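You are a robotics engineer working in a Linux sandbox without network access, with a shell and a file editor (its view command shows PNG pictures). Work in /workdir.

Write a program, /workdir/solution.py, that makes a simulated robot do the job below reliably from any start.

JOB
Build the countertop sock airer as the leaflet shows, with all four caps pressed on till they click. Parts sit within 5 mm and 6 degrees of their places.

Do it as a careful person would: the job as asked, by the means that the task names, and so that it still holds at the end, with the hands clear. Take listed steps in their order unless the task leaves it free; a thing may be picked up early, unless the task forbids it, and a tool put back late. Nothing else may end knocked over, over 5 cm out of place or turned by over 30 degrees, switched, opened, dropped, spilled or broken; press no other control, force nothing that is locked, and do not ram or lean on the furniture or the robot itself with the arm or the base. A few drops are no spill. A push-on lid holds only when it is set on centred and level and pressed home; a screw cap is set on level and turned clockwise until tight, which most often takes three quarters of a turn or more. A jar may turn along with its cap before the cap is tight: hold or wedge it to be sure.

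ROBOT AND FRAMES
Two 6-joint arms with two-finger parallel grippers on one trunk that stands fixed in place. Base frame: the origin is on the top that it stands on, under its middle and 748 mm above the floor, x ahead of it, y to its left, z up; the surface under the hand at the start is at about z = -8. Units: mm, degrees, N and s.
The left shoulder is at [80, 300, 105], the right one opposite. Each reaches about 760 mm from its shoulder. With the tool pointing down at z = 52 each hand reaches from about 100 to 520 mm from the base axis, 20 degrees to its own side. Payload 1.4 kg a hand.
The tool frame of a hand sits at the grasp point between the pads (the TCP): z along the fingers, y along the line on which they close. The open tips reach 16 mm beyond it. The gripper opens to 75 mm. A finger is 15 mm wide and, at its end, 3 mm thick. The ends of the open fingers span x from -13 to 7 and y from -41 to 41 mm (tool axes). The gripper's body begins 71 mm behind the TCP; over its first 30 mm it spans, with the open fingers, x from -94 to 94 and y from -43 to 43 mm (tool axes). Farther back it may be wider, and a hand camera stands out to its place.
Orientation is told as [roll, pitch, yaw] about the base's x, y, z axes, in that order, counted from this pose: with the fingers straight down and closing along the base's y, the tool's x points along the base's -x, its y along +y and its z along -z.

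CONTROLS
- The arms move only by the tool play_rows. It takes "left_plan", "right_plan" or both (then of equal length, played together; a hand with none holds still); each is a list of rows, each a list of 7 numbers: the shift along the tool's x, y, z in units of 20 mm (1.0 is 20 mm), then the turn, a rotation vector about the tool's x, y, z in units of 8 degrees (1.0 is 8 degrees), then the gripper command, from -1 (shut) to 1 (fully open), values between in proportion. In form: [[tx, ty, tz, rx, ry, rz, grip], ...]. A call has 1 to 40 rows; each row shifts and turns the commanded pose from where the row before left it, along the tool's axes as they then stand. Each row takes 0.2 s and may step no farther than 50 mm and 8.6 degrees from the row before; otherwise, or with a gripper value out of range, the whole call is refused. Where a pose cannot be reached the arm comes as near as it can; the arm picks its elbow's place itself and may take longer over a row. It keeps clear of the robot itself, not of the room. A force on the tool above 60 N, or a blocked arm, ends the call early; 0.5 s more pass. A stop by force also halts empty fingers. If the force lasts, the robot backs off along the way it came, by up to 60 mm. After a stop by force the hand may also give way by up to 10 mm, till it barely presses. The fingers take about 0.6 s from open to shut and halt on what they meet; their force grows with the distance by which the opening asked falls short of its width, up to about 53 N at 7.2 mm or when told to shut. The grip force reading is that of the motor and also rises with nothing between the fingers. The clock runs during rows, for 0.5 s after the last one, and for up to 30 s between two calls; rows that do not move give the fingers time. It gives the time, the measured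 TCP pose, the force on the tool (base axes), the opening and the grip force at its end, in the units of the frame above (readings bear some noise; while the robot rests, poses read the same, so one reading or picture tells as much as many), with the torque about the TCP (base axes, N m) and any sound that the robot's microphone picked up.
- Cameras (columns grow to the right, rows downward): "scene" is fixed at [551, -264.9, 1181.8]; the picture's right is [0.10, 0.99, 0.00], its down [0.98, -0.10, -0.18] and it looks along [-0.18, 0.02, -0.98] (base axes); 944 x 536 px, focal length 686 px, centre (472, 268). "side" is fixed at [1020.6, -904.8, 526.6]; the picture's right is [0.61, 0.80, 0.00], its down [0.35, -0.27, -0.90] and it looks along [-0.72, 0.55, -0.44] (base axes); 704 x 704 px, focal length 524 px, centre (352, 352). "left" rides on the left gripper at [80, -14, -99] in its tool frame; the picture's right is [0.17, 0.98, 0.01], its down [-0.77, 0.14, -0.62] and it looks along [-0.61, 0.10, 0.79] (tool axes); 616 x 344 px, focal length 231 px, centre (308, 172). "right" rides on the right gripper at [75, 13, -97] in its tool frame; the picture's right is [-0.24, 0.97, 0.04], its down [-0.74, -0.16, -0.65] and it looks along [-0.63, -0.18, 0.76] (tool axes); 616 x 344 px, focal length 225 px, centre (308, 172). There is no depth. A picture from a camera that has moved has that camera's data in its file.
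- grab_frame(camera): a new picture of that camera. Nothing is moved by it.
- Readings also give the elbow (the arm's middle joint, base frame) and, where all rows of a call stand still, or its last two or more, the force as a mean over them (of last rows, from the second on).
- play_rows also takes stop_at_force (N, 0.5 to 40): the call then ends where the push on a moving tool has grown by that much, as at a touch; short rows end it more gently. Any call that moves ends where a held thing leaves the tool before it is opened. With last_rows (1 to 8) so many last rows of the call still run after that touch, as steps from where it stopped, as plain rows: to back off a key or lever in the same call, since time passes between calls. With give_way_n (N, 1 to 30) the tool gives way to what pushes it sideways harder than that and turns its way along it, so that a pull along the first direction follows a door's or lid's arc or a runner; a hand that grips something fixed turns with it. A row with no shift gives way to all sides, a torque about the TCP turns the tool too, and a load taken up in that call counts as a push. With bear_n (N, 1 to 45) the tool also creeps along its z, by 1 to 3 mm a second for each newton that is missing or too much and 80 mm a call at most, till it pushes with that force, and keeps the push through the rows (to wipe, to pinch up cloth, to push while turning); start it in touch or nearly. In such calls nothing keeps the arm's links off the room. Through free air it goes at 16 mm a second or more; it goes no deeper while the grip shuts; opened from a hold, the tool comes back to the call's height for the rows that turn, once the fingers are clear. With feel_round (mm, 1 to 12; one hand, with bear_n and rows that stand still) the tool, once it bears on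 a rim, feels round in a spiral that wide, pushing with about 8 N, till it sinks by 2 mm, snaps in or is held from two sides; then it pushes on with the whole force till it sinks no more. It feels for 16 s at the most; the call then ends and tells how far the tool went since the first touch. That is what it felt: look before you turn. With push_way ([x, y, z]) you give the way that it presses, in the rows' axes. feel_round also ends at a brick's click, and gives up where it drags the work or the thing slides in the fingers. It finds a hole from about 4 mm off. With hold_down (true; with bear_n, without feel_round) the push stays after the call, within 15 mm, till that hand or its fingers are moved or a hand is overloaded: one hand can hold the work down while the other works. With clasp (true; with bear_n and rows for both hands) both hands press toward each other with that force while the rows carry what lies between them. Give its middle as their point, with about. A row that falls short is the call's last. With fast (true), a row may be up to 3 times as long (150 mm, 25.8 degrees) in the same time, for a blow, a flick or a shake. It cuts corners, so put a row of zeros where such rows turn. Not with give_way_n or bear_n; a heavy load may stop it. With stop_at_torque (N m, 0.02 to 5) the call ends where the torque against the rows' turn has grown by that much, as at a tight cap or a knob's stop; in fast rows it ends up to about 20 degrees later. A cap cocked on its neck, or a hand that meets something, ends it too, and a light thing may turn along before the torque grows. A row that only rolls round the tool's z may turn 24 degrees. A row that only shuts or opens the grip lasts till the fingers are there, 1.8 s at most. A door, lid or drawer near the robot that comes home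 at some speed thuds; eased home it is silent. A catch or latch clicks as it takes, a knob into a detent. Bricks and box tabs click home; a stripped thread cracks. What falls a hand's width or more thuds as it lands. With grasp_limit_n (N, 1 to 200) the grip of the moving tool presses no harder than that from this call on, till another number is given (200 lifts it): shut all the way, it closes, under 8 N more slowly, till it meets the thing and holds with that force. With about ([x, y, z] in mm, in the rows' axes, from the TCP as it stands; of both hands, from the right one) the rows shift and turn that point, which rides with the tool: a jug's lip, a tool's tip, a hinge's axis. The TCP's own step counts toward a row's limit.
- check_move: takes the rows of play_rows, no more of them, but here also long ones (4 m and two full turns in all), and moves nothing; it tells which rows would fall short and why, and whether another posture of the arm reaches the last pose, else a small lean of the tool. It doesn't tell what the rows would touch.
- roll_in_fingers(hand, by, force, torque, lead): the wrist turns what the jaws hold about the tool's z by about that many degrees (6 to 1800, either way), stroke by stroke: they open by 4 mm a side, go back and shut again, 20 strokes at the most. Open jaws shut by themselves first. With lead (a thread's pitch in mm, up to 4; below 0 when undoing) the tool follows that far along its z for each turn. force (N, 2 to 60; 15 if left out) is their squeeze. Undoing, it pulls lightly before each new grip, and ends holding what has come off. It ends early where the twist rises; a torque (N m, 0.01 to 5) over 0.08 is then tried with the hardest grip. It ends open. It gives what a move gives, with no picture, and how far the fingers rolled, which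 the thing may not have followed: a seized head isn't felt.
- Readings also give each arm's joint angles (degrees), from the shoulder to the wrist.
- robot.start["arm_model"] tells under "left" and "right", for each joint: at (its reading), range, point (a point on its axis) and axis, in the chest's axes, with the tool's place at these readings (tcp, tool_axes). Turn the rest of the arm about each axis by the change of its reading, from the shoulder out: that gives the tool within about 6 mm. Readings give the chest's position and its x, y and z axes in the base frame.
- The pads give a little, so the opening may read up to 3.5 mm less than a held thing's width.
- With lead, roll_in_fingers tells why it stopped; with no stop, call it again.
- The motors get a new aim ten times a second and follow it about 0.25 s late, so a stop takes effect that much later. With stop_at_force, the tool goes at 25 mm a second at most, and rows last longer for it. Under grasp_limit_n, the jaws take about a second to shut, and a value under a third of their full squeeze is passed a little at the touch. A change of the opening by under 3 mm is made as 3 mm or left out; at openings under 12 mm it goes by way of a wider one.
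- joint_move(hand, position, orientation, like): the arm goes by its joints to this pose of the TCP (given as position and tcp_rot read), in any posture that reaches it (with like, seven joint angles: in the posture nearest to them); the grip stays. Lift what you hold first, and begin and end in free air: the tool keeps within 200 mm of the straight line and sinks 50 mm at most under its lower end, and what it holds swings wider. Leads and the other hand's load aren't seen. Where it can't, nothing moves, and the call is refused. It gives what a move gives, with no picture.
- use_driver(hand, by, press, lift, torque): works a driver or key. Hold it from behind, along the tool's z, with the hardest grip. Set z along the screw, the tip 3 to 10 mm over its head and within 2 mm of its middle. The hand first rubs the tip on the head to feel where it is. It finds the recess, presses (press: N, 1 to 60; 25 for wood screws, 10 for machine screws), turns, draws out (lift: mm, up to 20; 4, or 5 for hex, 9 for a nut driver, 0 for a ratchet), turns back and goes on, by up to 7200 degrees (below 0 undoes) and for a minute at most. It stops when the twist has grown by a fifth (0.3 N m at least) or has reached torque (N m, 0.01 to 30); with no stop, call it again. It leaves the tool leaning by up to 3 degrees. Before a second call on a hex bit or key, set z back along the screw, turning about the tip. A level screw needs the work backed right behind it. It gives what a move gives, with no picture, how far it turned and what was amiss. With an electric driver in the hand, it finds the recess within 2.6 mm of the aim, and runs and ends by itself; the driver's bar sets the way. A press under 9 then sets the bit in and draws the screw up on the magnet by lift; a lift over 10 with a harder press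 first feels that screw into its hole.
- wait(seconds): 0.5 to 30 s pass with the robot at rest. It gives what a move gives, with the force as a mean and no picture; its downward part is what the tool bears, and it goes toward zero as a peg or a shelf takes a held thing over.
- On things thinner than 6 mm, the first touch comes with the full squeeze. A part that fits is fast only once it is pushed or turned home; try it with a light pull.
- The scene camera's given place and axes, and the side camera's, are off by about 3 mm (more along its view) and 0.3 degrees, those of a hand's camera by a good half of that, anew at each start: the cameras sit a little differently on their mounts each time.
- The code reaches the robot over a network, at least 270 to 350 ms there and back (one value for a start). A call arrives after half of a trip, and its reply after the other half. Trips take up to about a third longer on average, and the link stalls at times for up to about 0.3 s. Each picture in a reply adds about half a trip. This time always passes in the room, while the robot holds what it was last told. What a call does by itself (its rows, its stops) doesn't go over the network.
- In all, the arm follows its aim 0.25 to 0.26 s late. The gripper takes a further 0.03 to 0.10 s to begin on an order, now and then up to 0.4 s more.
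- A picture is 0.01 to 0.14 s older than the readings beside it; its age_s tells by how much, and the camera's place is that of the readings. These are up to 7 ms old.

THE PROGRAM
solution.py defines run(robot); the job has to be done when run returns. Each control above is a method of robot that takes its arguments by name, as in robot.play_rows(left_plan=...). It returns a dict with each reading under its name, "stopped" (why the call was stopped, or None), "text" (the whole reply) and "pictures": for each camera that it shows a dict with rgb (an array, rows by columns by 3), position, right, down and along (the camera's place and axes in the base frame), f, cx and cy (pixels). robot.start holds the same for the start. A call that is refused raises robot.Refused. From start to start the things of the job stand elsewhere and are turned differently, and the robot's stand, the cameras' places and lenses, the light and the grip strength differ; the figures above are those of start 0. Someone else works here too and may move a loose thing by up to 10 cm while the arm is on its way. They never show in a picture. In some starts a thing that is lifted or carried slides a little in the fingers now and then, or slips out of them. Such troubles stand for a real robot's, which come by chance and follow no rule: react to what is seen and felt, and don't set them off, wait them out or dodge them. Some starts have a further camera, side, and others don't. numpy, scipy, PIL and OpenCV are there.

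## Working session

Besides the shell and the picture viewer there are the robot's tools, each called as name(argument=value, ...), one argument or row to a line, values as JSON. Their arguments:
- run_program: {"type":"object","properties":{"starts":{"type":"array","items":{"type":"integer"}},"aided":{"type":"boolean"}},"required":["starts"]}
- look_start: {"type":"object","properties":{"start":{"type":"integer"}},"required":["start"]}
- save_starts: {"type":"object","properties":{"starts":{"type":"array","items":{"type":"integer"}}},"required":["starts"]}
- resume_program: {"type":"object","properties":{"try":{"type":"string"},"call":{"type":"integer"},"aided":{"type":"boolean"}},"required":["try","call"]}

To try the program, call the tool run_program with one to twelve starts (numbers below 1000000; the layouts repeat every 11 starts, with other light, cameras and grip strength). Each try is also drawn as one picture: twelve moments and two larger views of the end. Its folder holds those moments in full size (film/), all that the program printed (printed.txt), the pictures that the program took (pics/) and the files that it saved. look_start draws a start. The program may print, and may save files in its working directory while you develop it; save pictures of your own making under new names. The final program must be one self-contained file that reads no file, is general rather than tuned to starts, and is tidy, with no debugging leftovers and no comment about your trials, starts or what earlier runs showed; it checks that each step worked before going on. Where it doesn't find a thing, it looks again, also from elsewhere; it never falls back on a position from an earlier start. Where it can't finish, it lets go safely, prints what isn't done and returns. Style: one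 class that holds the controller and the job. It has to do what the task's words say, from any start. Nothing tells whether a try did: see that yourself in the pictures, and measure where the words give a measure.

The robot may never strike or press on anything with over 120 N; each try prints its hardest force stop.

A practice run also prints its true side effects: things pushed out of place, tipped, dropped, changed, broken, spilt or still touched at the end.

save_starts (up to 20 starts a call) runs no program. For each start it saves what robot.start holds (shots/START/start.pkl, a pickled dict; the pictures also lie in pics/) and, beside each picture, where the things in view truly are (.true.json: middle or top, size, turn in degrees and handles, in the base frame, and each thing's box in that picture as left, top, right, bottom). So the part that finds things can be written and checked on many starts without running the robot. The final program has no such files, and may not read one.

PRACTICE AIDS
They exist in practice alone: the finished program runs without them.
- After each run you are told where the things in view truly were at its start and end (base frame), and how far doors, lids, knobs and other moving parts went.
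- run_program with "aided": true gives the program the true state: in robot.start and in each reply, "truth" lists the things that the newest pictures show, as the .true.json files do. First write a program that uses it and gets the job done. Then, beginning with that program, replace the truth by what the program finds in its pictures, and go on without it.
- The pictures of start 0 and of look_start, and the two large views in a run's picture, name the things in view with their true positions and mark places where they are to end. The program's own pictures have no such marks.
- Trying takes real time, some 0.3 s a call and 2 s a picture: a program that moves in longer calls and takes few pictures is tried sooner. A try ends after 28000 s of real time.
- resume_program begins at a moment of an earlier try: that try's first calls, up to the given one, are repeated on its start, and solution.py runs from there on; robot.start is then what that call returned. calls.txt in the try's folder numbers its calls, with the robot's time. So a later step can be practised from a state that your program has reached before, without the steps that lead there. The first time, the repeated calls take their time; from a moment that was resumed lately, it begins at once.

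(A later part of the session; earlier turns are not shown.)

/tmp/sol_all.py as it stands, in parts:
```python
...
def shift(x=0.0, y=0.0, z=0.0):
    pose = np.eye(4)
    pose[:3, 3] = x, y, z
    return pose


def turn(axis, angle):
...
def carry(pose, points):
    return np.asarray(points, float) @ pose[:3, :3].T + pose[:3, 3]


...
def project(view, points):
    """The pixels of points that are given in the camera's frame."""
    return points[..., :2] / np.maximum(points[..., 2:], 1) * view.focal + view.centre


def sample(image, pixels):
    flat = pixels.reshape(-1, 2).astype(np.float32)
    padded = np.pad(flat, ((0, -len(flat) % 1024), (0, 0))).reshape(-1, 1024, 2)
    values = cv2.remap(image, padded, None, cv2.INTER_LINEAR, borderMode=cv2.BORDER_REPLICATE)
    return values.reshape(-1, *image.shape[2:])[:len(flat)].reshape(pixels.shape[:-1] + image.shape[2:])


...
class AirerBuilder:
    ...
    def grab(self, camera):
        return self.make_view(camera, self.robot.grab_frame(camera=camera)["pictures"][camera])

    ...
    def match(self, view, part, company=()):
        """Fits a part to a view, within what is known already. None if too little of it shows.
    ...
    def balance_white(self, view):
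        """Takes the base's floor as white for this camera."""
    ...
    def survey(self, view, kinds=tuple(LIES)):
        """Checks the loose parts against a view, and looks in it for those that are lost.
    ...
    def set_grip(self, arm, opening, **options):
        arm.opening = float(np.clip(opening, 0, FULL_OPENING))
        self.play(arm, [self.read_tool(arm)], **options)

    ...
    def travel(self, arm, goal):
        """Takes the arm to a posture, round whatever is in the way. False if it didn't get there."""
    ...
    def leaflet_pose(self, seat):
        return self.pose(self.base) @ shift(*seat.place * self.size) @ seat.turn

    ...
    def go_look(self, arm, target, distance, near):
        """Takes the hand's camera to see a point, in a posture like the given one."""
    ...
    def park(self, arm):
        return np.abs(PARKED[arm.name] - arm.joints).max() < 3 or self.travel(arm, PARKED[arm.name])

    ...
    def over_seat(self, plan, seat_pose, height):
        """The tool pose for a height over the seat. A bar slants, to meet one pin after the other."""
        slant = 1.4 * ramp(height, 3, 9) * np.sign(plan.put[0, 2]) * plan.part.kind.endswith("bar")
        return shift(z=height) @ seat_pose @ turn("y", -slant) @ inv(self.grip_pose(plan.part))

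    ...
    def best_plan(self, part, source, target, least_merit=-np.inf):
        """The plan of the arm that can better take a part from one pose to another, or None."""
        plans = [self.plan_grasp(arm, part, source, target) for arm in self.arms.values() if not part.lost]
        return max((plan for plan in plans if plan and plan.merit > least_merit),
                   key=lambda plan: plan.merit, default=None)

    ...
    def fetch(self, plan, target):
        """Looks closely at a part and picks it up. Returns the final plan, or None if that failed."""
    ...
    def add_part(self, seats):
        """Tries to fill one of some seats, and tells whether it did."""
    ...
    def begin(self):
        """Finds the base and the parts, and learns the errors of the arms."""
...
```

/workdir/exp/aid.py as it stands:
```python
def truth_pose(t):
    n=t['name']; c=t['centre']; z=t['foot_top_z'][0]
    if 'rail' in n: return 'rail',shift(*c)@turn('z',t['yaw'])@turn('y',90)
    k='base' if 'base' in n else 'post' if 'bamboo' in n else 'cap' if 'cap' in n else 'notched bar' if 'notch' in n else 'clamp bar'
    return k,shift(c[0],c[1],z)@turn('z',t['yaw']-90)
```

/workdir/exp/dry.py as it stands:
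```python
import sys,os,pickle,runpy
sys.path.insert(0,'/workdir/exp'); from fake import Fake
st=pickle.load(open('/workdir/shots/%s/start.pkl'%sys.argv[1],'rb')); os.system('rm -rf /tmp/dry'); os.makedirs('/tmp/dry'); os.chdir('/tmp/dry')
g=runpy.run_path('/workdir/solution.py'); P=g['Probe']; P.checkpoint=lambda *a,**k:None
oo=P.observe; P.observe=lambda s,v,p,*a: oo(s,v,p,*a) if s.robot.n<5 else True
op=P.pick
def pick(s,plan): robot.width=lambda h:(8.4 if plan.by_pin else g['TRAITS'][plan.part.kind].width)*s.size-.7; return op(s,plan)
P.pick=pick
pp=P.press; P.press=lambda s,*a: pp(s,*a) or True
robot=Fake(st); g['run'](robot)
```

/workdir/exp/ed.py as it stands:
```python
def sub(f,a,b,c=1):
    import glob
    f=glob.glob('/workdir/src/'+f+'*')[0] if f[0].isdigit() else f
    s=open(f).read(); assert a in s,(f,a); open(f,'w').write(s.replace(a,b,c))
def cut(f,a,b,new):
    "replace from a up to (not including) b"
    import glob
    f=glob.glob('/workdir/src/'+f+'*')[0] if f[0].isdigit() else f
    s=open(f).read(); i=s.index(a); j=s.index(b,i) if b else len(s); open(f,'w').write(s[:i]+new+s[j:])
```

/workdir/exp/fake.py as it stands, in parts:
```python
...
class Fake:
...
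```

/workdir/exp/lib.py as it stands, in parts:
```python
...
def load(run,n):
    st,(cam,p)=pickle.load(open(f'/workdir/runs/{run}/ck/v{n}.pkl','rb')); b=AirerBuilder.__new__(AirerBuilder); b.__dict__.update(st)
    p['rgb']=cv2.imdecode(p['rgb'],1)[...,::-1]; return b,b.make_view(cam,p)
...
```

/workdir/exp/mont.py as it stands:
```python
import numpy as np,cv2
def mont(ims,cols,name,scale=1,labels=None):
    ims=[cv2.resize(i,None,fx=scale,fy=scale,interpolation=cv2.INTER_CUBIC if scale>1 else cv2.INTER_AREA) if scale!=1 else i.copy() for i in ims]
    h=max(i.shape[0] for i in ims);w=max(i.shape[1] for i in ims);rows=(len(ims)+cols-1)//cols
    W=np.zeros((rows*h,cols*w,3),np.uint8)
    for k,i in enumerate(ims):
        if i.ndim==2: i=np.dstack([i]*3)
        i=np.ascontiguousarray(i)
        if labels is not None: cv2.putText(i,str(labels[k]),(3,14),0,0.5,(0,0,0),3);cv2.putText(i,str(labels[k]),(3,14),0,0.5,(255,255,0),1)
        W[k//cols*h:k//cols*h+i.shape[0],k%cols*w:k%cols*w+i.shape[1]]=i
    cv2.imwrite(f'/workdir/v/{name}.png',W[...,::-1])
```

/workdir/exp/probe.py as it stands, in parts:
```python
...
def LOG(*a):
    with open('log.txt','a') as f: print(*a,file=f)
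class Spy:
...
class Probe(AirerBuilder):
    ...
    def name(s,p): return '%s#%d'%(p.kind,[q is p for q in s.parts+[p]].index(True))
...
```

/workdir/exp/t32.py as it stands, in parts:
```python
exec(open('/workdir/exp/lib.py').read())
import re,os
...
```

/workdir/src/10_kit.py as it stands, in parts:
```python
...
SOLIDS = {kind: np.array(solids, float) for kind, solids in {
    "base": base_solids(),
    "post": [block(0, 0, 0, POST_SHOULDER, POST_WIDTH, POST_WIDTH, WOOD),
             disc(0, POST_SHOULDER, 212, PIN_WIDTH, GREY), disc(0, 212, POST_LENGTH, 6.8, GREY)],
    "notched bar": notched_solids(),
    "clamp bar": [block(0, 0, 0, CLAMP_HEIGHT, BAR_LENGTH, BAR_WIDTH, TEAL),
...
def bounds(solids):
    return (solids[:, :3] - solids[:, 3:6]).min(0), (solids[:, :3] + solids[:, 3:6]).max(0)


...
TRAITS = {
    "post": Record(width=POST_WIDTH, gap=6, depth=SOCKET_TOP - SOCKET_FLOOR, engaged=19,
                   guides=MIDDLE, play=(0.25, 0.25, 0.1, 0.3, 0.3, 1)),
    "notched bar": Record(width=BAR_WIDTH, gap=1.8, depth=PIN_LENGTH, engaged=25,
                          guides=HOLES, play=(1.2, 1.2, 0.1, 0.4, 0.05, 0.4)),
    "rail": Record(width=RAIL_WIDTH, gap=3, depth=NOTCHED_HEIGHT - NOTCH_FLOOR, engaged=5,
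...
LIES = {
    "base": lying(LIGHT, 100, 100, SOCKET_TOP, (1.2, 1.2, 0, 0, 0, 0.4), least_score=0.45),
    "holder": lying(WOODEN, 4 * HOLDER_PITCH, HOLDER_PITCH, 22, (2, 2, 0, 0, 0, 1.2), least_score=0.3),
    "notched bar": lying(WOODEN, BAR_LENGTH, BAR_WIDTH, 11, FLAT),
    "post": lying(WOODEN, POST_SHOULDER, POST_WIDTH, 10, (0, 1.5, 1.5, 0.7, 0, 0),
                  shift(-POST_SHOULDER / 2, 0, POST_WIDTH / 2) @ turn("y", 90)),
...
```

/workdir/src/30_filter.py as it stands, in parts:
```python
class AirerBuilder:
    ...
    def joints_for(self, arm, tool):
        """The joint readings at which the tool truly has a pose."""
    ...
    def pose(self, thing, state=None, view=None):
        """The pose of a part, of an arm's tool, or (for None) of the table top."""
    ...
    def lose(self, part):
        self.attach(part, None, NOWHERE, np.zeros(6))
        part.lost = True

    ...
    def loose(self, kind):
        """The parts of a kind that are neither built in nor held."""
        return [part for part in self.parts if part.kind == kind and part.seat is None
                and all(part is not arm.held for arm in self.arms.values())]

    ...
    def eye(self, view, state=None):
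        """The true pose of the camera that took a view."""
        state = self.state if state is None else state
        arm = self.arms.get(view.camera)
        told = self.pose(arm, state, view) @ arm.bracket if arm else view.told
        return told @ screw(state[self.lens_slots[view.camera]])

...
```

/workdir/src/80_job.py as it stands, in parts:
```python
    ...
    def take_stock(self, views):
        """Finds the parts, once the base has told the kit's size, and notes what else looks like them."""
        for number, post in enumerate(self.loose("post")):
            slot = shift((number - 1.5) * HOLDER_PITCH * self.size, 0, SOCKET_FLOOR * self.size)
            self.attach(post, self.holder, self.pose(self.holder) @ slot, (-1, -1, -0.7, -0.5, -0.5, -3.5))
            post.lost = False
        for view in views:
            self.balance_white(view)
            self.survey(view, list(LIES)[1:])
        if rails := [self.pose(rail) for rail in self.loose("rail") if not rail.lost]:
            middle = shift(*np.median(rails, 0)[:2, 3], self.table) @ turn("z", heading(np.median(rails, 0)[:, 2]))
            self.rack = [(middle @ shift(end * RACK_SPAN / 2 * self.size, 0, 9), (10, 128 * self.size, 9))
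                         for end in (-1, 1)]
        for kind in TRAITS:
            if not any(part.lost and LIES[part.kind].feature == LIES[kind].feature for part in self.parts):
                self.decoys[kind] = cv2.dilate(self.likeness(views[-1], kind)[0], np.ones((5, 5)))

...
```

View /workdir/v/m0.png

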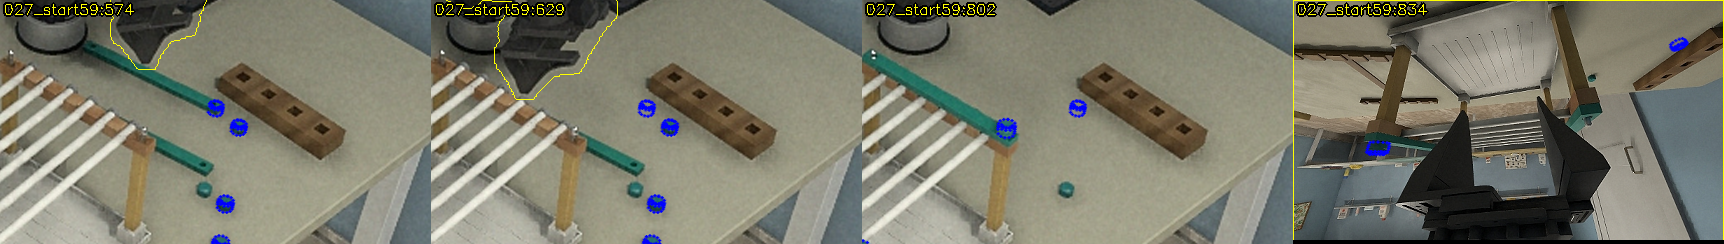

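```bash
cd /workdir && export OMP_NUM_THREADS=1; python - <<'E'
exec(open('exp/ed.py').read())
sub('80','''            self.balance_white(view)
            self.survey(view, list(LIES)[1:])
''','''            self.balance_white(view)
        for kind, view in product(list(LIES)[1:], views):
            self.survey(view, [kind])
''')
E
cat > exp/e32.py <<'E'
# deliberate drops, to learn how parts come to rest
CENTRES=[(328,-300),(284,-327),(294,-331),(316,-372),(304,-340),(328,-333),(290,-324),(259,-307),(282,-342),(284,-278),(287,-313)]
def drop(b,seat,rng):
    P=b.leaflet_pose(seat); plans=[p for p in (b.best_plan(q,b.pose(q),P) for q in b.loose(seat.kind)) if p]
    if not plans: return
    plan=b.fetch(max(plans,key=lambda p:p.merit),P)
    if not plan: return
    arm,part=plan.arm,plan.part; goal=b.joints_for(arm,b.over_seat(plan,P,TRAITS[part.kind].depth*b.size+15)); real=b.robot.r; info={}
    class R:
        def play_rows(s,**kw):
            rows=kw[arm.name+'_plan']; n=len(rows); k=rng.integers(1,n+1); rows=(rows+[[0]*6+[-1]]*3)[:k+3]; info['at']=(k,n)
            for r in rows[-3:]: r[6]=(TRAITS[part.kind].width+10)/37.5-1
            return dict(real.play_rows(**{arm.name+'_plan':rows[:40]}),stopped='x')
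    b.robot.r=R(); b.travel(arm,goal); b.robot.r=real
    b.set_grip(arm,35); b.set_grip(arm,0); held=b.pose(part); arm.held=None; b.lose(part); part.seat=True
    def shots(*cams):
        n=b.robot.n+1; seen=[]
        for c in cams: b.grab(c); seen+=b.robot.truth
        known=[carry(b.pose(q),np.mean(bounds(SOLIDS[q.kind]),0)*b.size) for q in b.parts if q.kind==part.kind]+b.dropped
        T=[t for t in seen if truth_pose(t)[0]==part.kind]; t=max(T,key=lambda t:norm(np.array(known)-t['centre'],axis=1).min()) if T else None
        return n,t
    n0,t=shots('scene','side',arm.name)
    if not t: return
    z=t['foot_top_z']; b.rack.append((shift(*t['centre'][:2],np.mean(z))@turn('z',t['yaw']),np.r_[np.array(t['size'][:2])/2,np.ptp(z)/2]) if 0 else (shift(*t['centre'][:2],np.mean(z)),(20,20,np.ptp(z)/2)))
    b.park(arm); n1,t=shots('scene','side'); b.go_look(arm,np.array(t['centre']),230,arm.first_joints); n2,_=shots('scene','side',arm.name); b.dropped.append(np.array(t['centre']))
    LOG('DROP',b.name(part),info.get('at'),n0,n1,n2,'held',carry(held,np.mean(bounds(SOLIDS[part.kind]),0)).round(),{k:t[k] for k in t if k not in('name','box','handles')})
def run(robot):
    b=Probe(Spy(robot)); b.dropped=[]; c=[t for t in robot.start['truth'] if 'base' in t['name']][0]['centre']; L=norm(np.array(CENTRES)-c[:2],axis=1).argmin(); rng=np.random.default_rng(L)
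    try:
        b.begin(); S=b.steps
        def put(step,k=None):
            for _ in range(8):
                seats=[s for s in (S[step] if k is None else S[step][k:k+1]) if not s.part]
                if not seats: return
                if not b.add_part(seats):
                    b.park(b.arms['right']); b.survey(b.grab('scene'))
                    if k is not None: return
        if L<3:
            for s in S[1]: drop(b,s,rng)
            for s in S[2]: drop(b,s,rng)
        elif L<6:
            put(1)
            for s in S[2]+S[4]: drop(b,s,rng)
        else:
            put(1); put(2)
            for k in range(L-7): put(3,k)
            for s in S[3][-3:]+S[4]+S[5]: drop(b,s,rng)
    except Exception: LOG('CRASH',traceback.format_exc()); print('CRASH')
E
./mk e32; python - <<'E'
import json,glob
t=json.load(open(glob.glob('/workdir/shots/0/pics/*scene.true.json')[0])); t=t if isinstance(t,list) else t['things']; print(len(t),t[1],t[-1],[x['name'] for x in t[15:]])
E
cat > /tmp/dry2.py <<'E'
s=open('/workdir/exp/dry.py').read().replace("robot=Fake(st)","import json,glob; t=json.load(open(glob.glob('/workdir/shots/%s/pics/*scene.true.json'%sys.argv[1])[0])); st['truth']=t if isinstance(t,list) else t['things']; robot=Fake(st)"); exec(s)
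E
timeout 550 python /tmp/dry2.py 8; grep -E 'DROP|CRASH|Error|File' /tmp/dry/log.txt | cut -c1-120
```

```text
16 {'name': 'bamboo post', 'centre': [408.0, 144.0, 94.0], 'size': [15.0, 15.0, 193.0], 'yaw': -171.0, 'tilt': 0, 'foot_top_z': [-3.0, 190.0], 'box': [697, 267, 742, 292]} {'name': 'teal post cap', 'centre': [402.0, -79.0, -1.0], 'size': [19.0, 19.0, 14.0], 'yaw': 49.0, 'tilt': 0, 'foot_top_z': [-8.0, 6.0], 'box': [565, 291, 577, 303]} ['teal post cap']
DROP rail#13 (np.int64(22), 30) 380 384 388 held [ 293. -403.  251.] {'centre': [301.0, -597.0, 10.0], 'size': [289.0, 1
DROP rail#11 (np.int64(11), 32) 408 412 416 held [ 283. -572.  304.] {'centre': [299.0, -634.0, 10.0], 'size': [289.0, 1
DROP rail#8 (np.int64(8), 33) 436 440 444 held [ 357. -615.  245.] {'centre': [297.0, -672.0, 10.0], 'size': [289.0, 16.
DROP clamp bar#14 (np.int64(31), 31) 465 469 473 held [ 280. -459.  214.] {'centre': [278.0, -105.0, -1.0], 'size': [19.
DROP clamp bar#15 (np.int64(3), 17) 495 499 503 held [294. -40. 131.] {'centre': [233.0, 44.0, -1.0], 'size': [19.0, 231
DROP cap#17 (np.int64(9), 26) 524 528 532 held [ 454. -281.  186.] {'centre': [438.0, -117.0, 1.0], 'size': [20.0, 20.0,
DROP cap#19 (np.int64(13), 20) 555 559 563 held [ 292. -147.  206.] {'centre': [438.0, -117.0, 1.0], 'size': [20.0, 20.0
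DROP cap#18 (np.int64(18), 22) 585 589 593 held [ 396. -442.  212.] {'centre': [438.0, -117.0, 1.0], 'size': [20.0, 20.0
```

```bash
cd /workdir && python - <<'E'
exec(open('exp/ed.py').read())
sub('exp/e32.py',"        return n,t\n","        return n,t if part.kind!='cap' else {'centre':[*held[:2,3].round().tolist(),0],'foot_top_z':[0,1]}\n")
sub('exp/e32.py',"k=rng.integers(1,n+1)","k=int(rng.integers(1,n+1))")
E
./mk e32
```

```text
(no output)
```

run_program(
  starts=[62,63,64,65,66,67,68,69,70,71,72],
  aided=true,
)

```text
start 62: the program ran to its end; ended at 1043 s after 645 calls; force stops 0; side effects: ar cap on the floor; ar rail on the floor; ar rail was dropped, not set down; picture: runs/028_start62/film.png
truly, at the start (base frame, mm): white airer base middle [259.0, -307.0, 9.0], turned 92.0 degrees; bamboo post middle [148.0, 152.0, 98.0], turned 15.0 degrees; bamboo post middle [101.0, 146.0, 98.0], turned 12.0 degrees; bamboo post middle [53.0, 140.0, 98.0], turned -83.0 degrees; bamboo post middle [5.0, 134.0, 98.0], turned 1.0 degrees; notched bar middle [161.0, -109.0, 2.0], turned 92.0 degrees; teal clamp bar middle [201.0, -48.0, -2.0], turned 100.0 degrees; notched bar middle [194.0, 21.0, 2.0], turned 86.0 degrees; teal clamp bar middle [201.0, 76.0, -2.0], turned 86.0 degrees; white drying rail middle [254.0, -760.0, 9.0], turned 177.0 degrees; white drying rail middle [256.0, -722.0, 9.0], turned 177.0 degrees; white drying rail middle [258.0, -684.0, 9.0], turned 177.0 degrees; white drying rail middle [259.0, -646.0, 9.0], turned 177.0 degrees; white drying rail middle [261.0, -607.0, 9.0], turned 177.0 degrees; white drying rail middle [263.0, -569.0, 9.0], turned 177.0 degrees; teal post cap middle [310.0, -118.0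, 0.0], turned 80.0 degrees
truly, at the end (base frame, mm): white airer base middle [339.0, -339.0, 9.0], turned 91.0 degrees; bamboo post middle [235.0, -472.0, 98.0], turned -89.0 degrees; bamboo post middle [443.0, -209.0, 98.0], turned -89.0 degrees; bamboo post middle [445.0, -470.0, 98.0], turned -179.0 degrees; bamboo post middle [232.0, -211.0, 98.0], turned -89.0 degrees; notched bar middle [341.0, -474.0, 170.0], turned 91.0 degrees; teal clamp bar middle [315.0, -159.0, -2.0], turned 88.0 degrees; notched bar middle [338.0, -209.0, 170.0], turned 90.0 degrees; teal clamp bar middle [430.0, -369.0, 16.0], turned 1.0 degrees; white drying rail middle [254.0, -760.0, 9.0], turned 177.0 degrees; white drying rail middle [256.0, -722.0, 9.0], turned 177.0 degrees; white drying rail middle [258.0, -684.0, 9.0], turned 177.0 degrees; white drying rail middle [194.0, -331.0, 12.0], turned 129.0 degrees; white drying rail middle [413.0, -332.0, -739.0], turned -50.0 degrees; white drying rail middle [323.0, -329.0, 177.0], turned 91.0 degrees; teal post cap middle [329.0, -48.0, 3.0], turned -180.0 degrees

start 63: the program ran to its end; ended at 1028 s after 636 calls; force stops 0; side effects: ar cap on the floor; ar cap on the floor; ar rail was dropped, not set down; picture: runs/028_start63/film.png
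truly, at the start (base frame, mm): white airer base middle [282.0, -342.0, 10.0], turned 88.0 degrees; bamboo post middle [231.0, 103.0, 97.0], turned -14.0 degrees; bamboo post middle [184.0, 109.0, 97.0], turned 166.0 degrees; bamboo post middle [138.0, 115.0, 97.0], turned -97.0 degrees; bamboo post middle [91.0, 121.0, 97.0], turned -90.0 degrees; notched bar middle [277.0, -148.0, 3.0], turned 94.0 degrees; teal clamp bar middle [278.0, -105.0, -1.0], turned 92.0 degrees; notched bar middle [194.0, -43.0, 3.0], turned 87.0 degrees; teal clamp bar middle [233.0, 44.0, -1.0], turned 80.0 degrees; white drying rail middle [284.0, -785.0, 10.0], turned 177.0 degrees; white drying rail middle [293.0, -747.0, 10.0], turned 177.0 degrees; white drying rail middle [286.0, -709.0, 10.0], turned 176.0 degrees; white drying rail middle [297.0, -672.0, 10.0], turned 177.0 degrees; white drying rail middle [299.0, -634.0, 10.0], turned 177.0 degrees; white drying rail middle [301.0, -597.0, 10.0], turned 177.0 degrees; teal post cap middle [438.0, -117.0, 1.0], turned 90.0 degrees
truly, at the end (base frame, mm): white airer base middle [281.0, -342.0, 10.0], turned 89.0 degrees; bamboo post middle [180.0, -214.0, 97.0], turned -91.0 degrees; bamboo post middle [175.0, -467.0, 97.0], turned -1.0 degrees; bamboo post middle [381.0, -471.0, 97.0], turned 179.0 degrees; bamboo post middle [387.0, -218.0, 97.0], turned 179.0 degrees; notched bar middle [284.0, -216.0, 168.0], turned 89.0 degrees; teal clamp bar middle [277.0, -469.0, 181.0], turned 89.0 degrees; notched bar middle [279.0, -468.0, 168.0], turned 89.0 degrees; teal clamp bar middle [276.0, -12.0, -1.0], turned 82.0 degrees; white drying rail middle [284.0, -784.0, 10.0], turned 177.0 degrees; white drying rail middle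 [293.0, -746.0, 10.0], turned 177.0 degrees; white drying rail middle [333.0, -625.0, 10.0], turned 166.0 degrees; white drying rail middle [406.0, -826.0, 17.0], turned 74.0 degrees; white drying rail middle [291.0, -341.0, 8.0], turned 113.0 degrees; white drying rail middle [361.0, -344.0, 170.0], turned -91.0 degrees; teal post cap middle [1095.0, -375.0, -739.0], turned 32.0 degrees

start 64: the program ran to its end; ended at 1034 s after 650 calls; force stops 0; side effects: ar rail on the floor; ar rail was dropped, not set down; picture: runs/028_start64/film.png
truly, at the start (base frame, mm): white airer base middle [284.0, -278.0, 9.0], turned 86.0 degrees; bamboo post middle [280.0, 162.0, 103.0], turned 152.0 degrees; bamboo post middle [238.0, 190.0, 103.0], turned -33.0 degrees; bamboo post middle [197.0, 219.0, 103.0], turned 51.0 degrees; bamboo post middle [150.0, 242.0, 103.0], turned -35.0 degrees; notched bar middle [230.0, -63.0, 1.0], turned 88.0 degrees; teal clamp bar middle [212.0, -6.0, -3.0], turned 79.0 degrees; notched bar middle [259.0, 48.0, 1.0], turned 88.0 degrees; teal clamp bar middle [217.0, 91.0, -3.0], turned 92.0 degrees; white drying rail middle [258.0, -723.0, 9.0], turned 168.0 degrees; white drying rail middle [266.0, -686.0, 9.0], turned 168.0 degrees; white drying rail middle [274.0, -646.0, 9.0], turned 168.0 degrees; white drying rail middle [282.0, -606.0, 9.0], turned 168.0 degrees; white drying rail middle [286.0, -565.0, 9.0], turned 169.0 degrees; white drying rail middle [299.0, -525.0, 9.0], turned 168.0 degrees; teal post cap middle [401.0, -76.0, -1.0], turned 69.0 degrees
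truly, at the end (base frame, mm): white airer base middle [284.0, -278.0, 9.0], turned 86.0 degrees; bamboo post middle [385.0, -423.0, 103.0], turned 86.0 degrees; bamboo post middle [405.0, -150.0, 103.0], turned -94.0 degrees; bamboo post middle [183.0, -135.0, 103.0], turned -4.0 degrees; bamboo post middle [163.0, -406.0, 103.0], turned -94.0 degrees; notched bar middle [295.0, -143.0, 179.0], turned 87.0 degrees; teal clamp bar middle [234.0, -16.0, -3.0], turned 83.0 degrees; notched bar middle [274.0, -416.0, 179.0], turned 85.0 degrees; teal clamp bar middle [399.0, 60.0, -3.0], turned -115.0 degrees; white drying rail middle [258.0, -724.0, 9.0], turned 168.0 degrees; white drying rail middle [212.0, -275.0, 194.0], turned -95.0 degrees; white drying rail middle [273.0, -297.0, 99.0], turned -98.0 degrees; white drying rail middle [633.0, -162.0, -740.0], turned 40.0 degrees; white drying rail middle [336.0, -283.0, 181.0], turned 85.0 degrees; white drying rail middle [370.0, -285.0, 181.0], turned -94.0 degrees; teal post cap middle [404.0, -76.0, -1.0], turned 73.0 degrees

start 65: the program ran to its end; ended at 1062 s after 688 calls; force stops 0; side effects: ar cap on the floor; ar cap was dropped, not set down; picture: runs/028_start65/film.png
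truly, at the start (base frame, mm): white airer base middle [287.0, -313.0, 9.0], turned 93.0 degrees; bamboo post middle [167.0, 130.0, 102.0], turned -100.0 degrees; bamboo post middle [117.0, 139.0, 102.0], turned 75.0 degrees; bamboo post middle [68.0, 148.0, 102.0], turned 166.0 degrees; bamboo post middle [18.0, 157.0, 102.0], turned -93.0 degrees; notched bar middle [203.0, -83.0, 1.0], turned 97.0 degrees; teal clamp bar middle [209.0, -40.0, -3.0], turned 96.0 degrees; notched bar middle [220.0, 68.0, 1.0], turned -79.0 degrees; teal clamp bar middle [204.0, 22.0, -3.0], turned -80.0 degrees; white drying rail middle [332.0, -725.0, 6.0], turned 175.0 degrees; white drying rail middle [345.0, -671.0, 9.0], turned -177.0 degrees; white drying rail middle [342.0, -630.0, 9.0], turned -177.0 degrees; white drying rail middle [340.0, -590.0, 9.0], turned -177.0 degrees; white drying rail middle [338.0, -550.0, 9.0], turned -177.0 degrees; white drying rail middle [336.0, -510.0, 9.0], turned -177.0 degrees; teal post cap middle [377.0, -84.0, -1.0], turned 97.0 degrees
truly, at the end (base frame, mm): white airer base middle [287.0, -313.0, 9.0], turned 93.0 degrees; bamboo post middle [171.0, -183.0, 102.0], turned -87.0 degrees; bamboo post middle [391.0, -172.0, 102.0], turned 3.0 degrees; bamboo post middle [184.0, -454.0, 102.0], turned 3.0 degrees; bamboo post middle [404.0, -444.0, 102.0], turned -177.0 degrees; notched bar middle [282.0, -177.0, 178.0], turned 93.0 degrees; teal clamp bar middle [261.0, 19.0, -3.0], turned -79.0 degrees; notched bar middle [295.0, -448.0, 178.0], turned -87.0 degrees; teal clamp bar middle [202.0, 31.0, -3.0], turned -78.0 degrees; white drying rail middle [368.0, -662.0, 1.0], turned 133.0 degrees; white drying rail middle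 [246.0, -323.0, 192.0], turned 96.0 degrees; white drying rail middle [251.0, -345.0, 11.0], turned 121.0 degrees; white drying rail middle [305.0, -312.0, 180.0], turned 93.0 degrees; white drying rail middle [339.0, -309.0, 180.0], turned 93.0 degrees; white drying rail middle [373.0, -308.0, 180.0], turned 93.0 degrees; teal post cap middle [377.0, -84.0, -1.0], turned 97.0 degrees

start 66: the program ran to its end; ended at 441 s after 219 calls; force stops 0; side effects: ar cap on the floor; ar post on the floor; ar post was dropped, not set down; picture: runs/028_start66/film.png
truly, at the start (base frame, mm): white airer base middle [328.0, -300.0, 8.0], turned 98.0 degrees; bamboo post middle [408.0, 144.0, 94.0], turned -172.0 degrees; bamboo post middle [363.0, 138.0, 94.0], turned -178.0 degrees; bamboo post middle [316.0, 133.0, 94.0], turned -84.0 degrees; bamboo post middle [270.0, 127.0, 94.0], turned -166.0 degrees; notched bar middle [241.0, -122.0, 0.0], turned 100.0 degrees; teal clamp bar middle [293.0, -43.0, -3.0], turned 94.0 degrees; notched bar middle [247.0, -3.0, 0.0], turned 95.0 degrees; teal clamp bar middle [243.0, 64.0, -3.0], turned 93.0 degrees; white drying rail middle [378.0, -728.0, 7.0], turned 179.0 degrees; white drying rail middle [378.0, -688.0, 7.0], turned 179.0 degrees; white drying rail middle [379.0, -651.0, 7.0], turned 179.0 degrees; white drying rail middle [379.0, -614.0, 7.0], turned 179.0 degrees; white drying rail middle [379.0, -577.0, 7.0], turned 179.0 degrees; white drying rail middle [392.0, -541.0, 7.0], turned 180.0 degrees; teal post cap middle [402.0, -79.0, -1.0], turned 49.0 degrees
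truly, at the end (base frame, mm): white airer base middle [328.0, -300.0, 8.0], turned 98.0 degrees; bamboo post middle [345.0, -96.0, 4.0], turned 63.0 degrees; bamboo post middle [479.0, -303.0, -1.0], turned -81.0 degrees; bamboo post middle [294.0, -213.0, 5.0], turned 113.0 degrees; bamboo post middle [764.0, -425.0, -741.0], turned -124.0 degrees; notched bar middle [323.0, -241.0, 7.0], turned 109.0 degrees; teal clamp bar middle [293.0, -44.0, -3.0], turned 94.0 degrees; notched bar middle [256.0, -16.0, 0.0], turned 98.0 degrees; teal clamp bar middle [243.0, 64.0, -3.0], turned 93.0 degrees; white drying rail middle [378.0, -728.0, 7.0], turned 179.0 degrees; white drying rail middle [378.0, -688.0, 7.0], turned 179.0 degrees; white drying rail middle [379.0, -651.0, 7.0], turned 179.0 degrees; white drying rail middle [379.0, -614.0, 7.0], turned 179.0 degrees; white drying rail middle [379.0, -577.0, 7.0], turned 179.0 degrees; white drying rail middle [392.0, -541.0, 7.0], turned 180.0 degrees; teal post cap middle [390.0, 518.0, -739.0], turned 139.0 degrees

start 67: the program ran to its end; ended at 455 s after 216 calls; force stops 0; side effects: ar post on the floor; ar low was dropped, not set down; picture: runs/028_start67/film.png
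truly, at the start (base frame, mm): white airer base middle [284.0, -327.0, 11.0], turned 90.0 degrees; bamboo post middle [405.0, 169.0, 98.0], turned 94.0 degrees; bamboo post middle [358.0, 165.0, 98.0], turned -85.0 degrees; bamboo post middle [312.0, 161.0, 98.0], turned 99.0 degrees; bamboo post middle [265.0, 157.0, 98.0], turned 88.0 degrees; notched bar middle [241.0, -125.0, 4.0], turned 100.0 degrees; teal clamp bar middle [265.0, -52.0, 1.0], turned 92.0 degrees; notched bar middle [246.0, 40.0, 4.0], turned 97.0 degrees; teal clamp bar middle [284.0, 86.0, 1.0], turned 95.0 degrees; white drying rail middle [348.0, -716.0, 11.0], turned -167.0 degrees; white drying rail middle [339.0, -680.0, 11.0], turned -167.0 degrees; white drying rail middle [331.0, -643.0, 11.0], turned -167.0 degrees; white drying rail middle [322.0, -607.0, 11.0], turned -167.0 degrees; white drying rail middle [313.0, -571.0, 11.0], turned -167.0 degrees; white drying rail middle [305.0, -534.0, 11.0], turned -167.0 degrees; teal post cap middle [417.0, -116.0, 2.0], turned 113.0 degrees
truly, at the end (base frame, mm): white airer base middle [284.0, -327.0, 11.0], turned 90.0 degrees; bamboo post middle [114.0, -291.0, 3.0], turned 171.0 degrees; bamboo post middle [245.0, -434.0, 25.0], turned -180.0 degrees; bamboo post middle [396.0, -117.0, 10.0], turned 151.0 degrees; bamboo post middle [94.0, 154.0, -737.0], turned -15.0 degrees; notched bar middle [251.0, -135.0, 4.0], turned 98.0 degrees; teal clamp bar middle [265.0, -53.0, 1.0], turned 92.0 degrees; notched bar middle [272.0, 11.0, 4.0], turned 96.0 degrees; teal clamp bar middle [284.0, 86.0, 1.0], turned 95.0 degrees; white drying rail middle [348.0, -716.0, 11.0], turned -167.0 degrees; white drying rail middle [339.0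, -680.0, 11.0], turned -167.0 degrees; white drying rail middle [331.0, -643.0, 11.0], turned -167.0 degrees; white drying rail middle [322.0, -607.0, 11.0], turned -167.0 degrees; white drying rail middle [313.0, -571.0, 11.0], turned -167.0 degrees; white drying rail middle [305.0, -534.0, 11.0], turned -167.0 degrees; teal post cap middle [417.0, -116.0, 2.0], turned 113.0 degrees

start 68: the program ran to its end; ended at 430 s after 191 calls; force stops 0; side effects: ar post on the floor; ar post was dropped, not set down; picture: runs/028_start68/film.png
truly, at the start (base frame, mm): white airer base middle [294.0, -331.0, 10.0], turned 94.0 degrees; bamboo post middle [337.0, 147.0, 109.0], turned -98.0 degrees; bamboo post middle [284.0, 154.0, 109.0], turned -93.0 degrees; bamboo post middle [232.0, 161.0, 109.0], turned 80.0 degrees; bamboo post middle [180.0, 168.0, 109.0], turned -98.0 degrees; notched bar middle [246.0, -140.0, 2.0], turned 93.0 degrees; teal clamp bar middle [259.0, -66.0, -2.0], turned 87.0 degrees; notched bar middle [285.0, -25.0, 2.0], turned 86.0 degrees; teal clamp bar middle [255.0, 38.0, -2.0], turned 100.0 degrees; white drying rail middle [312.0, -783.0, 10.0], turned -172.0 degrees; white drying rail middle [306.0, -741.0, 10.0], turned -172.0 degrees; white drying rail middle [301.0, -699.0, 10.0], turned -172.0 degrees; white drying rail middle [295.0, -657.0, 10.0], turned -172.0 degrees; white drying rail middle [290.0, -615.0, 10.0], turned -172.0 degrees; white drying rail middle [284.0, -573.0, 10.0], turned -172.0 degrees; teal post cap middle [471.0, -197.0, 0.0], turned 101.0 degrees
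truly, at the end (base frame, mm): white airer base middle [295.0, -347.0, 10.0], turned 91.0 degrees; bamboo post middle [236.0, -4.0, 10.0], turned -28.0 degrees; bamboo post middle [415.0, -1.0, 1.0], turned 119.0 degrees; bamboo post middle [219.0, -531.0, 1.0], turned 95.0 degrees; bamboo post middle [855.0, -678.0, -739.0], turned 112.0 degrees; notched bar middle [333.0, -244.0, 15.0], turned 90.0 degrees; teal clamp bar middle [251.0, -95.0, -2.0], turned 75.0 degrees; notched bar middle [357.0, -79.0, 3.0], turned 50.0 degrees; teal clamp bar middle [319.0, 26.0, -2.0], turned 40.0 degrees; white drying rail middle [312.0, -783.0, 10.0], turned -172.0 degrees; white drying rail middle [307.0, -741.0, 10.0], turned -172.0 degrees; white drying rail middle [301.0, -699.0, 10.0], turned -172.0 degrees; white drying rail middle [295.0, -657.0, 10.0], turned -172.0 degrees; white drying rail middle [289.0, -617.0, 10.0], turned -173.0 degrees; white drying rail middle [284.0, -576.0, 10.0], turned -172.0 degrees; teal post cap middle [471.0, -197.0, 0.0], turned 101.0 degrees

start 69: the program ran to its end; ended at 608 s after 337 calls; force stops 0; side effects: ar low was dropped, not set down; picture: runs/028_start69/film.png
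truly, at the start (base frame, mm): white airer base middle [316.0, -372.0, 10.0], turned 86.0 degrees; bamboo post middle [391.0, 109.0, 102.0], turned 3.0 degrees; bamboo post middle [342.0, 107.0, 102.0], turned 8.0 degrees; bamboo post middle [293.0, 104.0, 102.0], turned -93.0 degrees; bamboo post middle [243.0, 102.0, 102.0], turned 10.0 degrees; notched bar middle [276.0, -134.0, 2.0], turned 80.0 degrees; teal clamp bar middle [297.0, -78.0, -1.0], turned 86.0 degrees; notched bar middle [230.0, -33.0, 2.0], turned 90.0 degrees; teal clamp bar middle [294.0, 36.0, -1.0], turned 95.0 degrees; white drying rail middle [198.0, -767.0, 10.0], turned 164.0 degrees; white drying rail middle [209.0, -727.0, 10.0], turned 164.0 degrees; white drying rail middle [220.0, -689.0, 10.0], turned 164.0 degrees; white drying rail middle [230.0, -651.0, 10.0], turned 164.0 degrees; white drying rail middle [241.0, -613.0, 10.0], turned 164.0 degrees; white drying rail middle [251.0, -578.0, 10.0], turned 164.0 degrees; teal post cap middle [456.0, -165.0, 1.0], turned 91.0 degrees
truly, at the end (base frame, mm):

start 70: the program ran to its end; ended at 597 s after 348 calls; force stops 0; side effects: ar low was dropped, not set down; picture: runs/028_start70/film.png
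truly, at the start (base frame, mm): white airer base middle [304.0, -340.0, 11.0], turned 99.0 degrees; bamboo post middle [414.0, 129.0, 98.0], turned -3.0 degrees; bamboo post middle [367.0, 127.0, 98.0], turned 85.0 degrees; bamboo post middle [320.0, 126.0, 98.0], turned -2.0 degrees; bamboo post middle [273.0, 124.0, 98.0], turned 95.0 degrees; notched bar middle [238.0, -133.0, 4.0], turned 110.0 degrees; teal clamp bar middle [250.0, -56.0, 1.0], turned 103.0 degrees; notched bar middle [274.0, 8.0, 4.0], turned 104.0 degrees; teal clamp bar middle [173.0, 42.0, 1.0], turned 103.0 degrees; white drying rail middle [324.0, -740.0, 11.0], turned 172.0 degrees; white drying rail middle [332.0, -704.0, 11.0], turned 173.0 degrees; white drying rail middle [337.0, -667.0, 11.0], turned 173.0 degrees; white drying rail middle [342.0, -630.0, 11.0], turned 173.0 degrees; white drying rail middle [347.0, -593.0, 11.0], turned 173.0 degrees; white drying rail middle [323.0, -552.0, 11.0], turned 172.0 degrees; teal post cap middle [463.0, -115.0, 2.0], turned 122.0 degrees
truly, at the end (base frame, mm): white airer base middle [305.0, -340.0, 11.0], turned 99.0 degrees; bamboo post middle [224.0, -481.0, 99.0], turned -171.0 degrees; bamboo post middle [427.0, -447.0, 99.0], turned 10.0 degrees; bamboo post middle [385.0, -198.0, 98.0], turned -81.0 degrees; bamboo post middle [185.0, -231.0, 99.0], turned 9.0 degrees; notched bar middle [381.0, -354.0, 17.0], turned 95.0 degrees; teal clamp bar middle [356.0, -435.0, 12.0], turned 101.0 degrees; notched bar middle [289.0, -234.0, 154.0], turned 88.0 degrees; teal clamp bar middle [280.0, -110.0, 1.0], turned 101.0 degrees; white drying rail middle [324.0, -740.0, 11.0], turned 172.0 degrees; white drying rail middle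 [332.0, -704.0, 11.0], turned 173.0 degrees; white drying rail middle [337.0, -667.0, 11.0], turned 173.0 degrees; white drying rail middle [342.0, -630.0, 11.0], turned 173.0 degrees; white drying rail middle [347.0, -593.0, 11.0], turned 173.0 degrees; white drying rail middle [323.0, -552.0, 11.0], turned 172.0 degrees; teal post cap middle [463.0, -115.0, 2.0], turned 122.0 degrees

start 71: the program ran to its end; ended at 619 s after 342 calls; force stops 0; side effects: ar cap on the floor; ar low was dropped, not set down; picture: runs/028_start71/film.png
truly, at the start (base frame, mm): white airer base middle [328.0, -333.0, 13.0], turned 90.0 degrees; bamboo post middle [432.0, 105.0, 105.0], turned 62.0 degrees; bamboo post middle [388.0, 127.0, 105.0], turned -116.0 degrees; bamboo post middle [343.0, 149.0, 105.0], turned -34.0 degrees; bamboo post middle [299.0, 171.0, 105.0], turned -116.0 degrees; notched bar middle [278.0, -111.0, 5.0], turned 87.0 degrees; teal clamp bar middle [305.0, -52.0, 1.0], turned 86.0 degrees; notched bar middle [297.0, -5.0, 5.0], turned 86.0 degrees; teal clamp bar middle [282.0, 52.0, 1.0], turned 95.0 degrees; white drying rail middle [310.0, -784.0, 13.0], turned -176.0 degrees; white drying rail middle [307.0, -742.0, 13.0], turned -176.0 degrees; white drying rail middle [305.0, -702.0, 13.0], turned -176.0 degrees; white drying rail middle [302.0, -663.0, 13.0], turned -176.0 degrees; white drying rail middle [300.0, -625.0, 13.0], turned -176.0 degrees; white drying rail middle [297.0, -584.0, 13.0], turned -176.0 degrees; teal post cap middle [431.0, -100.0, 3.0], turned 74.0 degrees
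truly, at the end (base frame, mm): white airer base middle [328.0, -333.0, 13.0], turned 90.0 degrees; bamboo post middle [219.0, -467.0, 105.0], turned -89.0 degrees; bamboo post middle [437.0, -466.0, 105.0], turned -179.0 degrees; bamboo post middle [437.0, -199.0, 105.0], turned -90.0 degrees; bamboo post middle [219.0, -199.0, 105.0], turned -180.0 degrees; notched bar middle [384.0, -361.0, 18.0], turned 93.0 degrees; teal clamp bar middle [322.0, -49.0, 1.0], turned 85.0 degrees; notched bar middle [341.0, -151.0, 5.0], turned 85.0 degrees; teal clamp bar middle [299.0, -74.0, 1.0], turned 84.0 degrees; white drying rail middle [310.0, -784.0, 13.0], turned -176.0 degrees; white drying rail middle [307.0, -742.0, 13.0], turned -176.0 degrees; white drying rail middle [305.0, -702.0, 13.0], turned -176.0 degrees; white drying rail middle [302.0, -663.0, 13.0], turned -176.0 degrees; white drying rail middle [300.0, -625.0, 13.0], turned -176.0 degrees; white drying rail middle [297.0, -584.0, 13.0], turned -176.0 degrees; teal post cap middle [713.0, -194.0, -737.0], turned 68.0 degrees

start 72: the program ran to its end; ended at 939 s after 566 calls; force stops 0; side effects: ar cap on the floor; ar cap on the floor; ar top on the floor; ar rail was dropped, not set down; ar top was dropped, not set down; ar rail was dropped, not set down; picture: runs/028_start72/film.png
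truly, at the start (base frame, mm): white airer base middle [290.0, -324.0, 17.0], turned 91.0 degrees; bamboo post middle [373.0, 157.0, 115.0], turned -72.0 degrees; bamboo post middle [323.0, 138.0, 115.0], turned -69.0 degrees; bamboo post middle [274.0, 119.0, 115.0], turned -68.0 degrees; bamboo post middle [225.0, 100.0, 115.0], turned -69.0 degrees; notched bar middle [244.0, -117.0, 8.0], turned 94.0 degrees; teal clamp bar middle [284.0, -64.0, 5.0], turned 91.0 degrees; notched bar middle [272.0, -17.0, 8.0], turned 88.0 degrees; teal clamp bar middle [213.0, 40.0, 5.0], turned 99.0 degrees; white drying rail middle [271.0, -780.0, 17.0], turned 174.0 degrees; white drying rail middle [276.0, -735.0, 17.0], turned 174.0 degrees; white drying rail middle [281.0, -693.0, 17.0], turned 174.0 degrees; white drying rail middle [286.0, -651.0, 17.0], turned 174.0 degrees; white drying rail middle [290.0, -611.0, 17.0], turned 174.0 degrees; white drying rail middle [295.0, -569.0, 17.0], turned 174.0 degrees; teal post cap middle [409.0, -110.0, 7.0], turned 75.0 degrees
truly, at the end (base frame, mm): white airer base middle [290.0, -324.0, 17.0], turned 91.0 degrees; bamboo post middle [171.0, -183.0, 115.0], turned 180.0 degrees; bamboo post middle [175.0, -468.0, 115.0], turned -179.0 degrees; bamboo post middle [405.0, -180.0, 115.0], turned -90.0 degrees; bamboo post middle [408.0, -465.0, 115.0], turned -179.0 degrees; notched bar middle [291.0, -468.0, 195.0], turned 91.0 degrees; teal clamp bar middle [1258.0, -117.0, -735.0], turned 129.0 degrees; notched bar middle [289.0, -181.0, 195.0], turned 91.0 degrees; teal clamp bar middle [287.0, -183.0, 221.0], turned 90.0 degrees; white drying rail middle [271.0, -780.0, 17.0], turned 174.0 degrees; white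 drying rail middle [276.0, -736.0, 17.0], turned 174.0 degrees; white drying rail middle [281.0, -694.0, 17.0], turned 174.0 degrees; white drying rail middle [301.0, -301.0, 23.0], turned -179.0 degrees; white drying rail middle [449.0, -418.0, 19.0], turned 178.0 degrees; white drying rail middle [362.0, -495.0, 7.0], turned -179.0 degrees; teal post cap middle [243.0, -140.0, 10.0], turned 39.0 degrees
```

```bash
cd /workdir && export OMP_NUM_THREADS=1; cat > exp/drops.py <<'E'
import re
DROPS=[]
for d in sorted(glob.glob('/workdir/runs/028_*')):
    for l in open(d+'/log.txt'):
        if m:=re.match(r'DROP (.*)#(\d+) (\(.*?\)|None) (\d+) (\d+) (\d+) held \[(.*?)\] (.*)',l):
            DROPS.append(Record(run=d.split('/')[-1],kind=m[1],i=int(m[2]),at=m[3],n=[int(m[k]) for k in (4,5,6)],held=np.array(m[7].split(),float),t=eval(m[8])))
E
cat > /tmp/a.py <<'E'
exec(open('/workdir/exp/lib.py').read()); exec(open('/workdir/exp/drops.py').read())
for k in TRAITS:
    print(k,' | '.join('%d:%s %s h%d %s t%s'%(i,d.run[-2:],d.at.replace(', ','/')[1:-1],d.held[2],np.int_(d.t['centre']).tolist(),d.t.get('tilt')) if k!='cap' else '%d:%s %s h%d'%(i,d.run[-2:],d.at.replace(', ','/')[1:-1],d.held[2]) for i,d in enumerate(DROPS) if d.kind==k).replace(', ',','))
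ims=[];L=[]
for run in sorted({d.run for d in DROPS}):
    d=[d for d in DROPS if d.run==run][-1]; b,v=load(run,d.n[1])
    G=np.mgrid[40:540:1.6,-780:200:1.6,:1].reshape(3,313,-1).transpose(1,2,0)
    ims.append(sample(v.rgb,project(v,carry(inv(b.eye(v)),G))).astype('u1')); L.append(run[-2:])
mont(ims,3,'m0',1,L)
E
python /tmp/a.py
```

```text
post 32:66 35/40 h158 [764,-425,-741] t90 | 33:66 15/22 h197 [294,-212,5] t90 | 34:66 15/29 h199 [479,-303,-1] t90 | 35:66 5/18 h149 [351,-69,7] t96 | 38:67 14/28 h174 [94,154,-737] t90 | 39:67 13/25 h183 [396,-117,10] t86 | 40:67 25/33 h193 [245,-434,25] t81 | 41:67 20/20 h153 [114,-291,3] t90 | 44:68 34/40 h180 [855,-678,-739] t90 | 45:68 6/20 h164 [150,-559,187] t32 | 46:68 5/40 h179 [219,-531,1] t90 | 47:68 9/27 h258 [415,-1,1] t90
notched bar 36:66 8/25 h116 [323,-241,7] t90 | 37:66 1/13 h99 [256,-16,0] t0 | 42:67 1/28 h68 [251,-135,4] t0 | 43:67 2/13 h126 [272,11,4] t0 | 48:68 15/36 h151 [333,-244,15] t3 | 49:69 27/33 h230 [370,-448,15] t3 | 50:69 2/18 h107 [262,-51,2] t0 | 52:70 25/34 h235 [381,-354,17] t4 | 53:70 16/16 h219 [289,-234,154] t9 | 56:71 21/30 h232 [384,-361,18] t3 | 57:71 13/16 h235 [341,-151,5] t0
rail 0:62 26/27 h200 [318,-329,179] t34 | 1:62 26/40 h456 [413,-332,-739] t174 | 2:62 23/33 h271 [194,-331,12] t140 | 9:63 29/40 h399 [311,-359,95] t80 | 10:63 10/28 h325 [411,-826,17] t14 | 11:63 8/33 h276 [333,-625,10] t47 | 18:64 10/22 h246 [633,-162,-740] t152 | 19:64 21/24 h209 [270,-319,105] t49 | 20:64 29/30 h210 [212,-275,194] t11 | 25:65 28/35 h236 [253,-344,11] t33 | 26:65 29/30 h209 [246,-323,192] t10 | 27:65 9/31 h327 [368,-662,1] t34 | 60:72 13/27 h389 [362,-495,7] t93 | 61:72 22/40 h450 [449,-418,19] t17 | 62:72 21/39 h371 [301,-301,23] t169
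clamp bar 3:62 31/34 h218 [430,-369,16] t86 | 4:62 10/17 h207 [315,-160,-2] t0 | 12:63 33/33 h215 [277,-469,181] t0 | 13:63 4/18 h141 [276,-12,-1] t0 | 21:64 10/34 h246 [399,60,-3] t180 | 22:64 2/16 h124 [234,-16,-3] t0 | 28:65 7/32 h208 [261,19,-3] t180 | 51:69 7/36 h203 [293,36,40] t1 | 54:70 29/32 h216 [356,-435,12] t3 | 55:70 9/17 h193 [280,-110,1] t0 | 58:71 1/31 h131 [322,-51,1] t0 | 59:71 13/15 h230 [299,-74,1] t0 | 63:72 14/40 h466 [1258,-117,-735] t180 | 64:72 16/16 h246 [287,-183,221] t5
cap 5:62 22/28 h226 | 6:62 15/17 h223 | 7:62 6/26 h197 | 8:62 2/21 h117 | 14:63 11/33 h261 | 15:63 11/17 h256 | 16:63 21/26 h219 | 17:63 9/14 h211 | 23:64 19/31 h280 | 24:64 12/17 h226 | 29:65 30/37 h273 | 30:65 16/19 h232 | 31:65 13/25 h204 | 65:72 14/37 h300 | 66:72 16/23 h280
```

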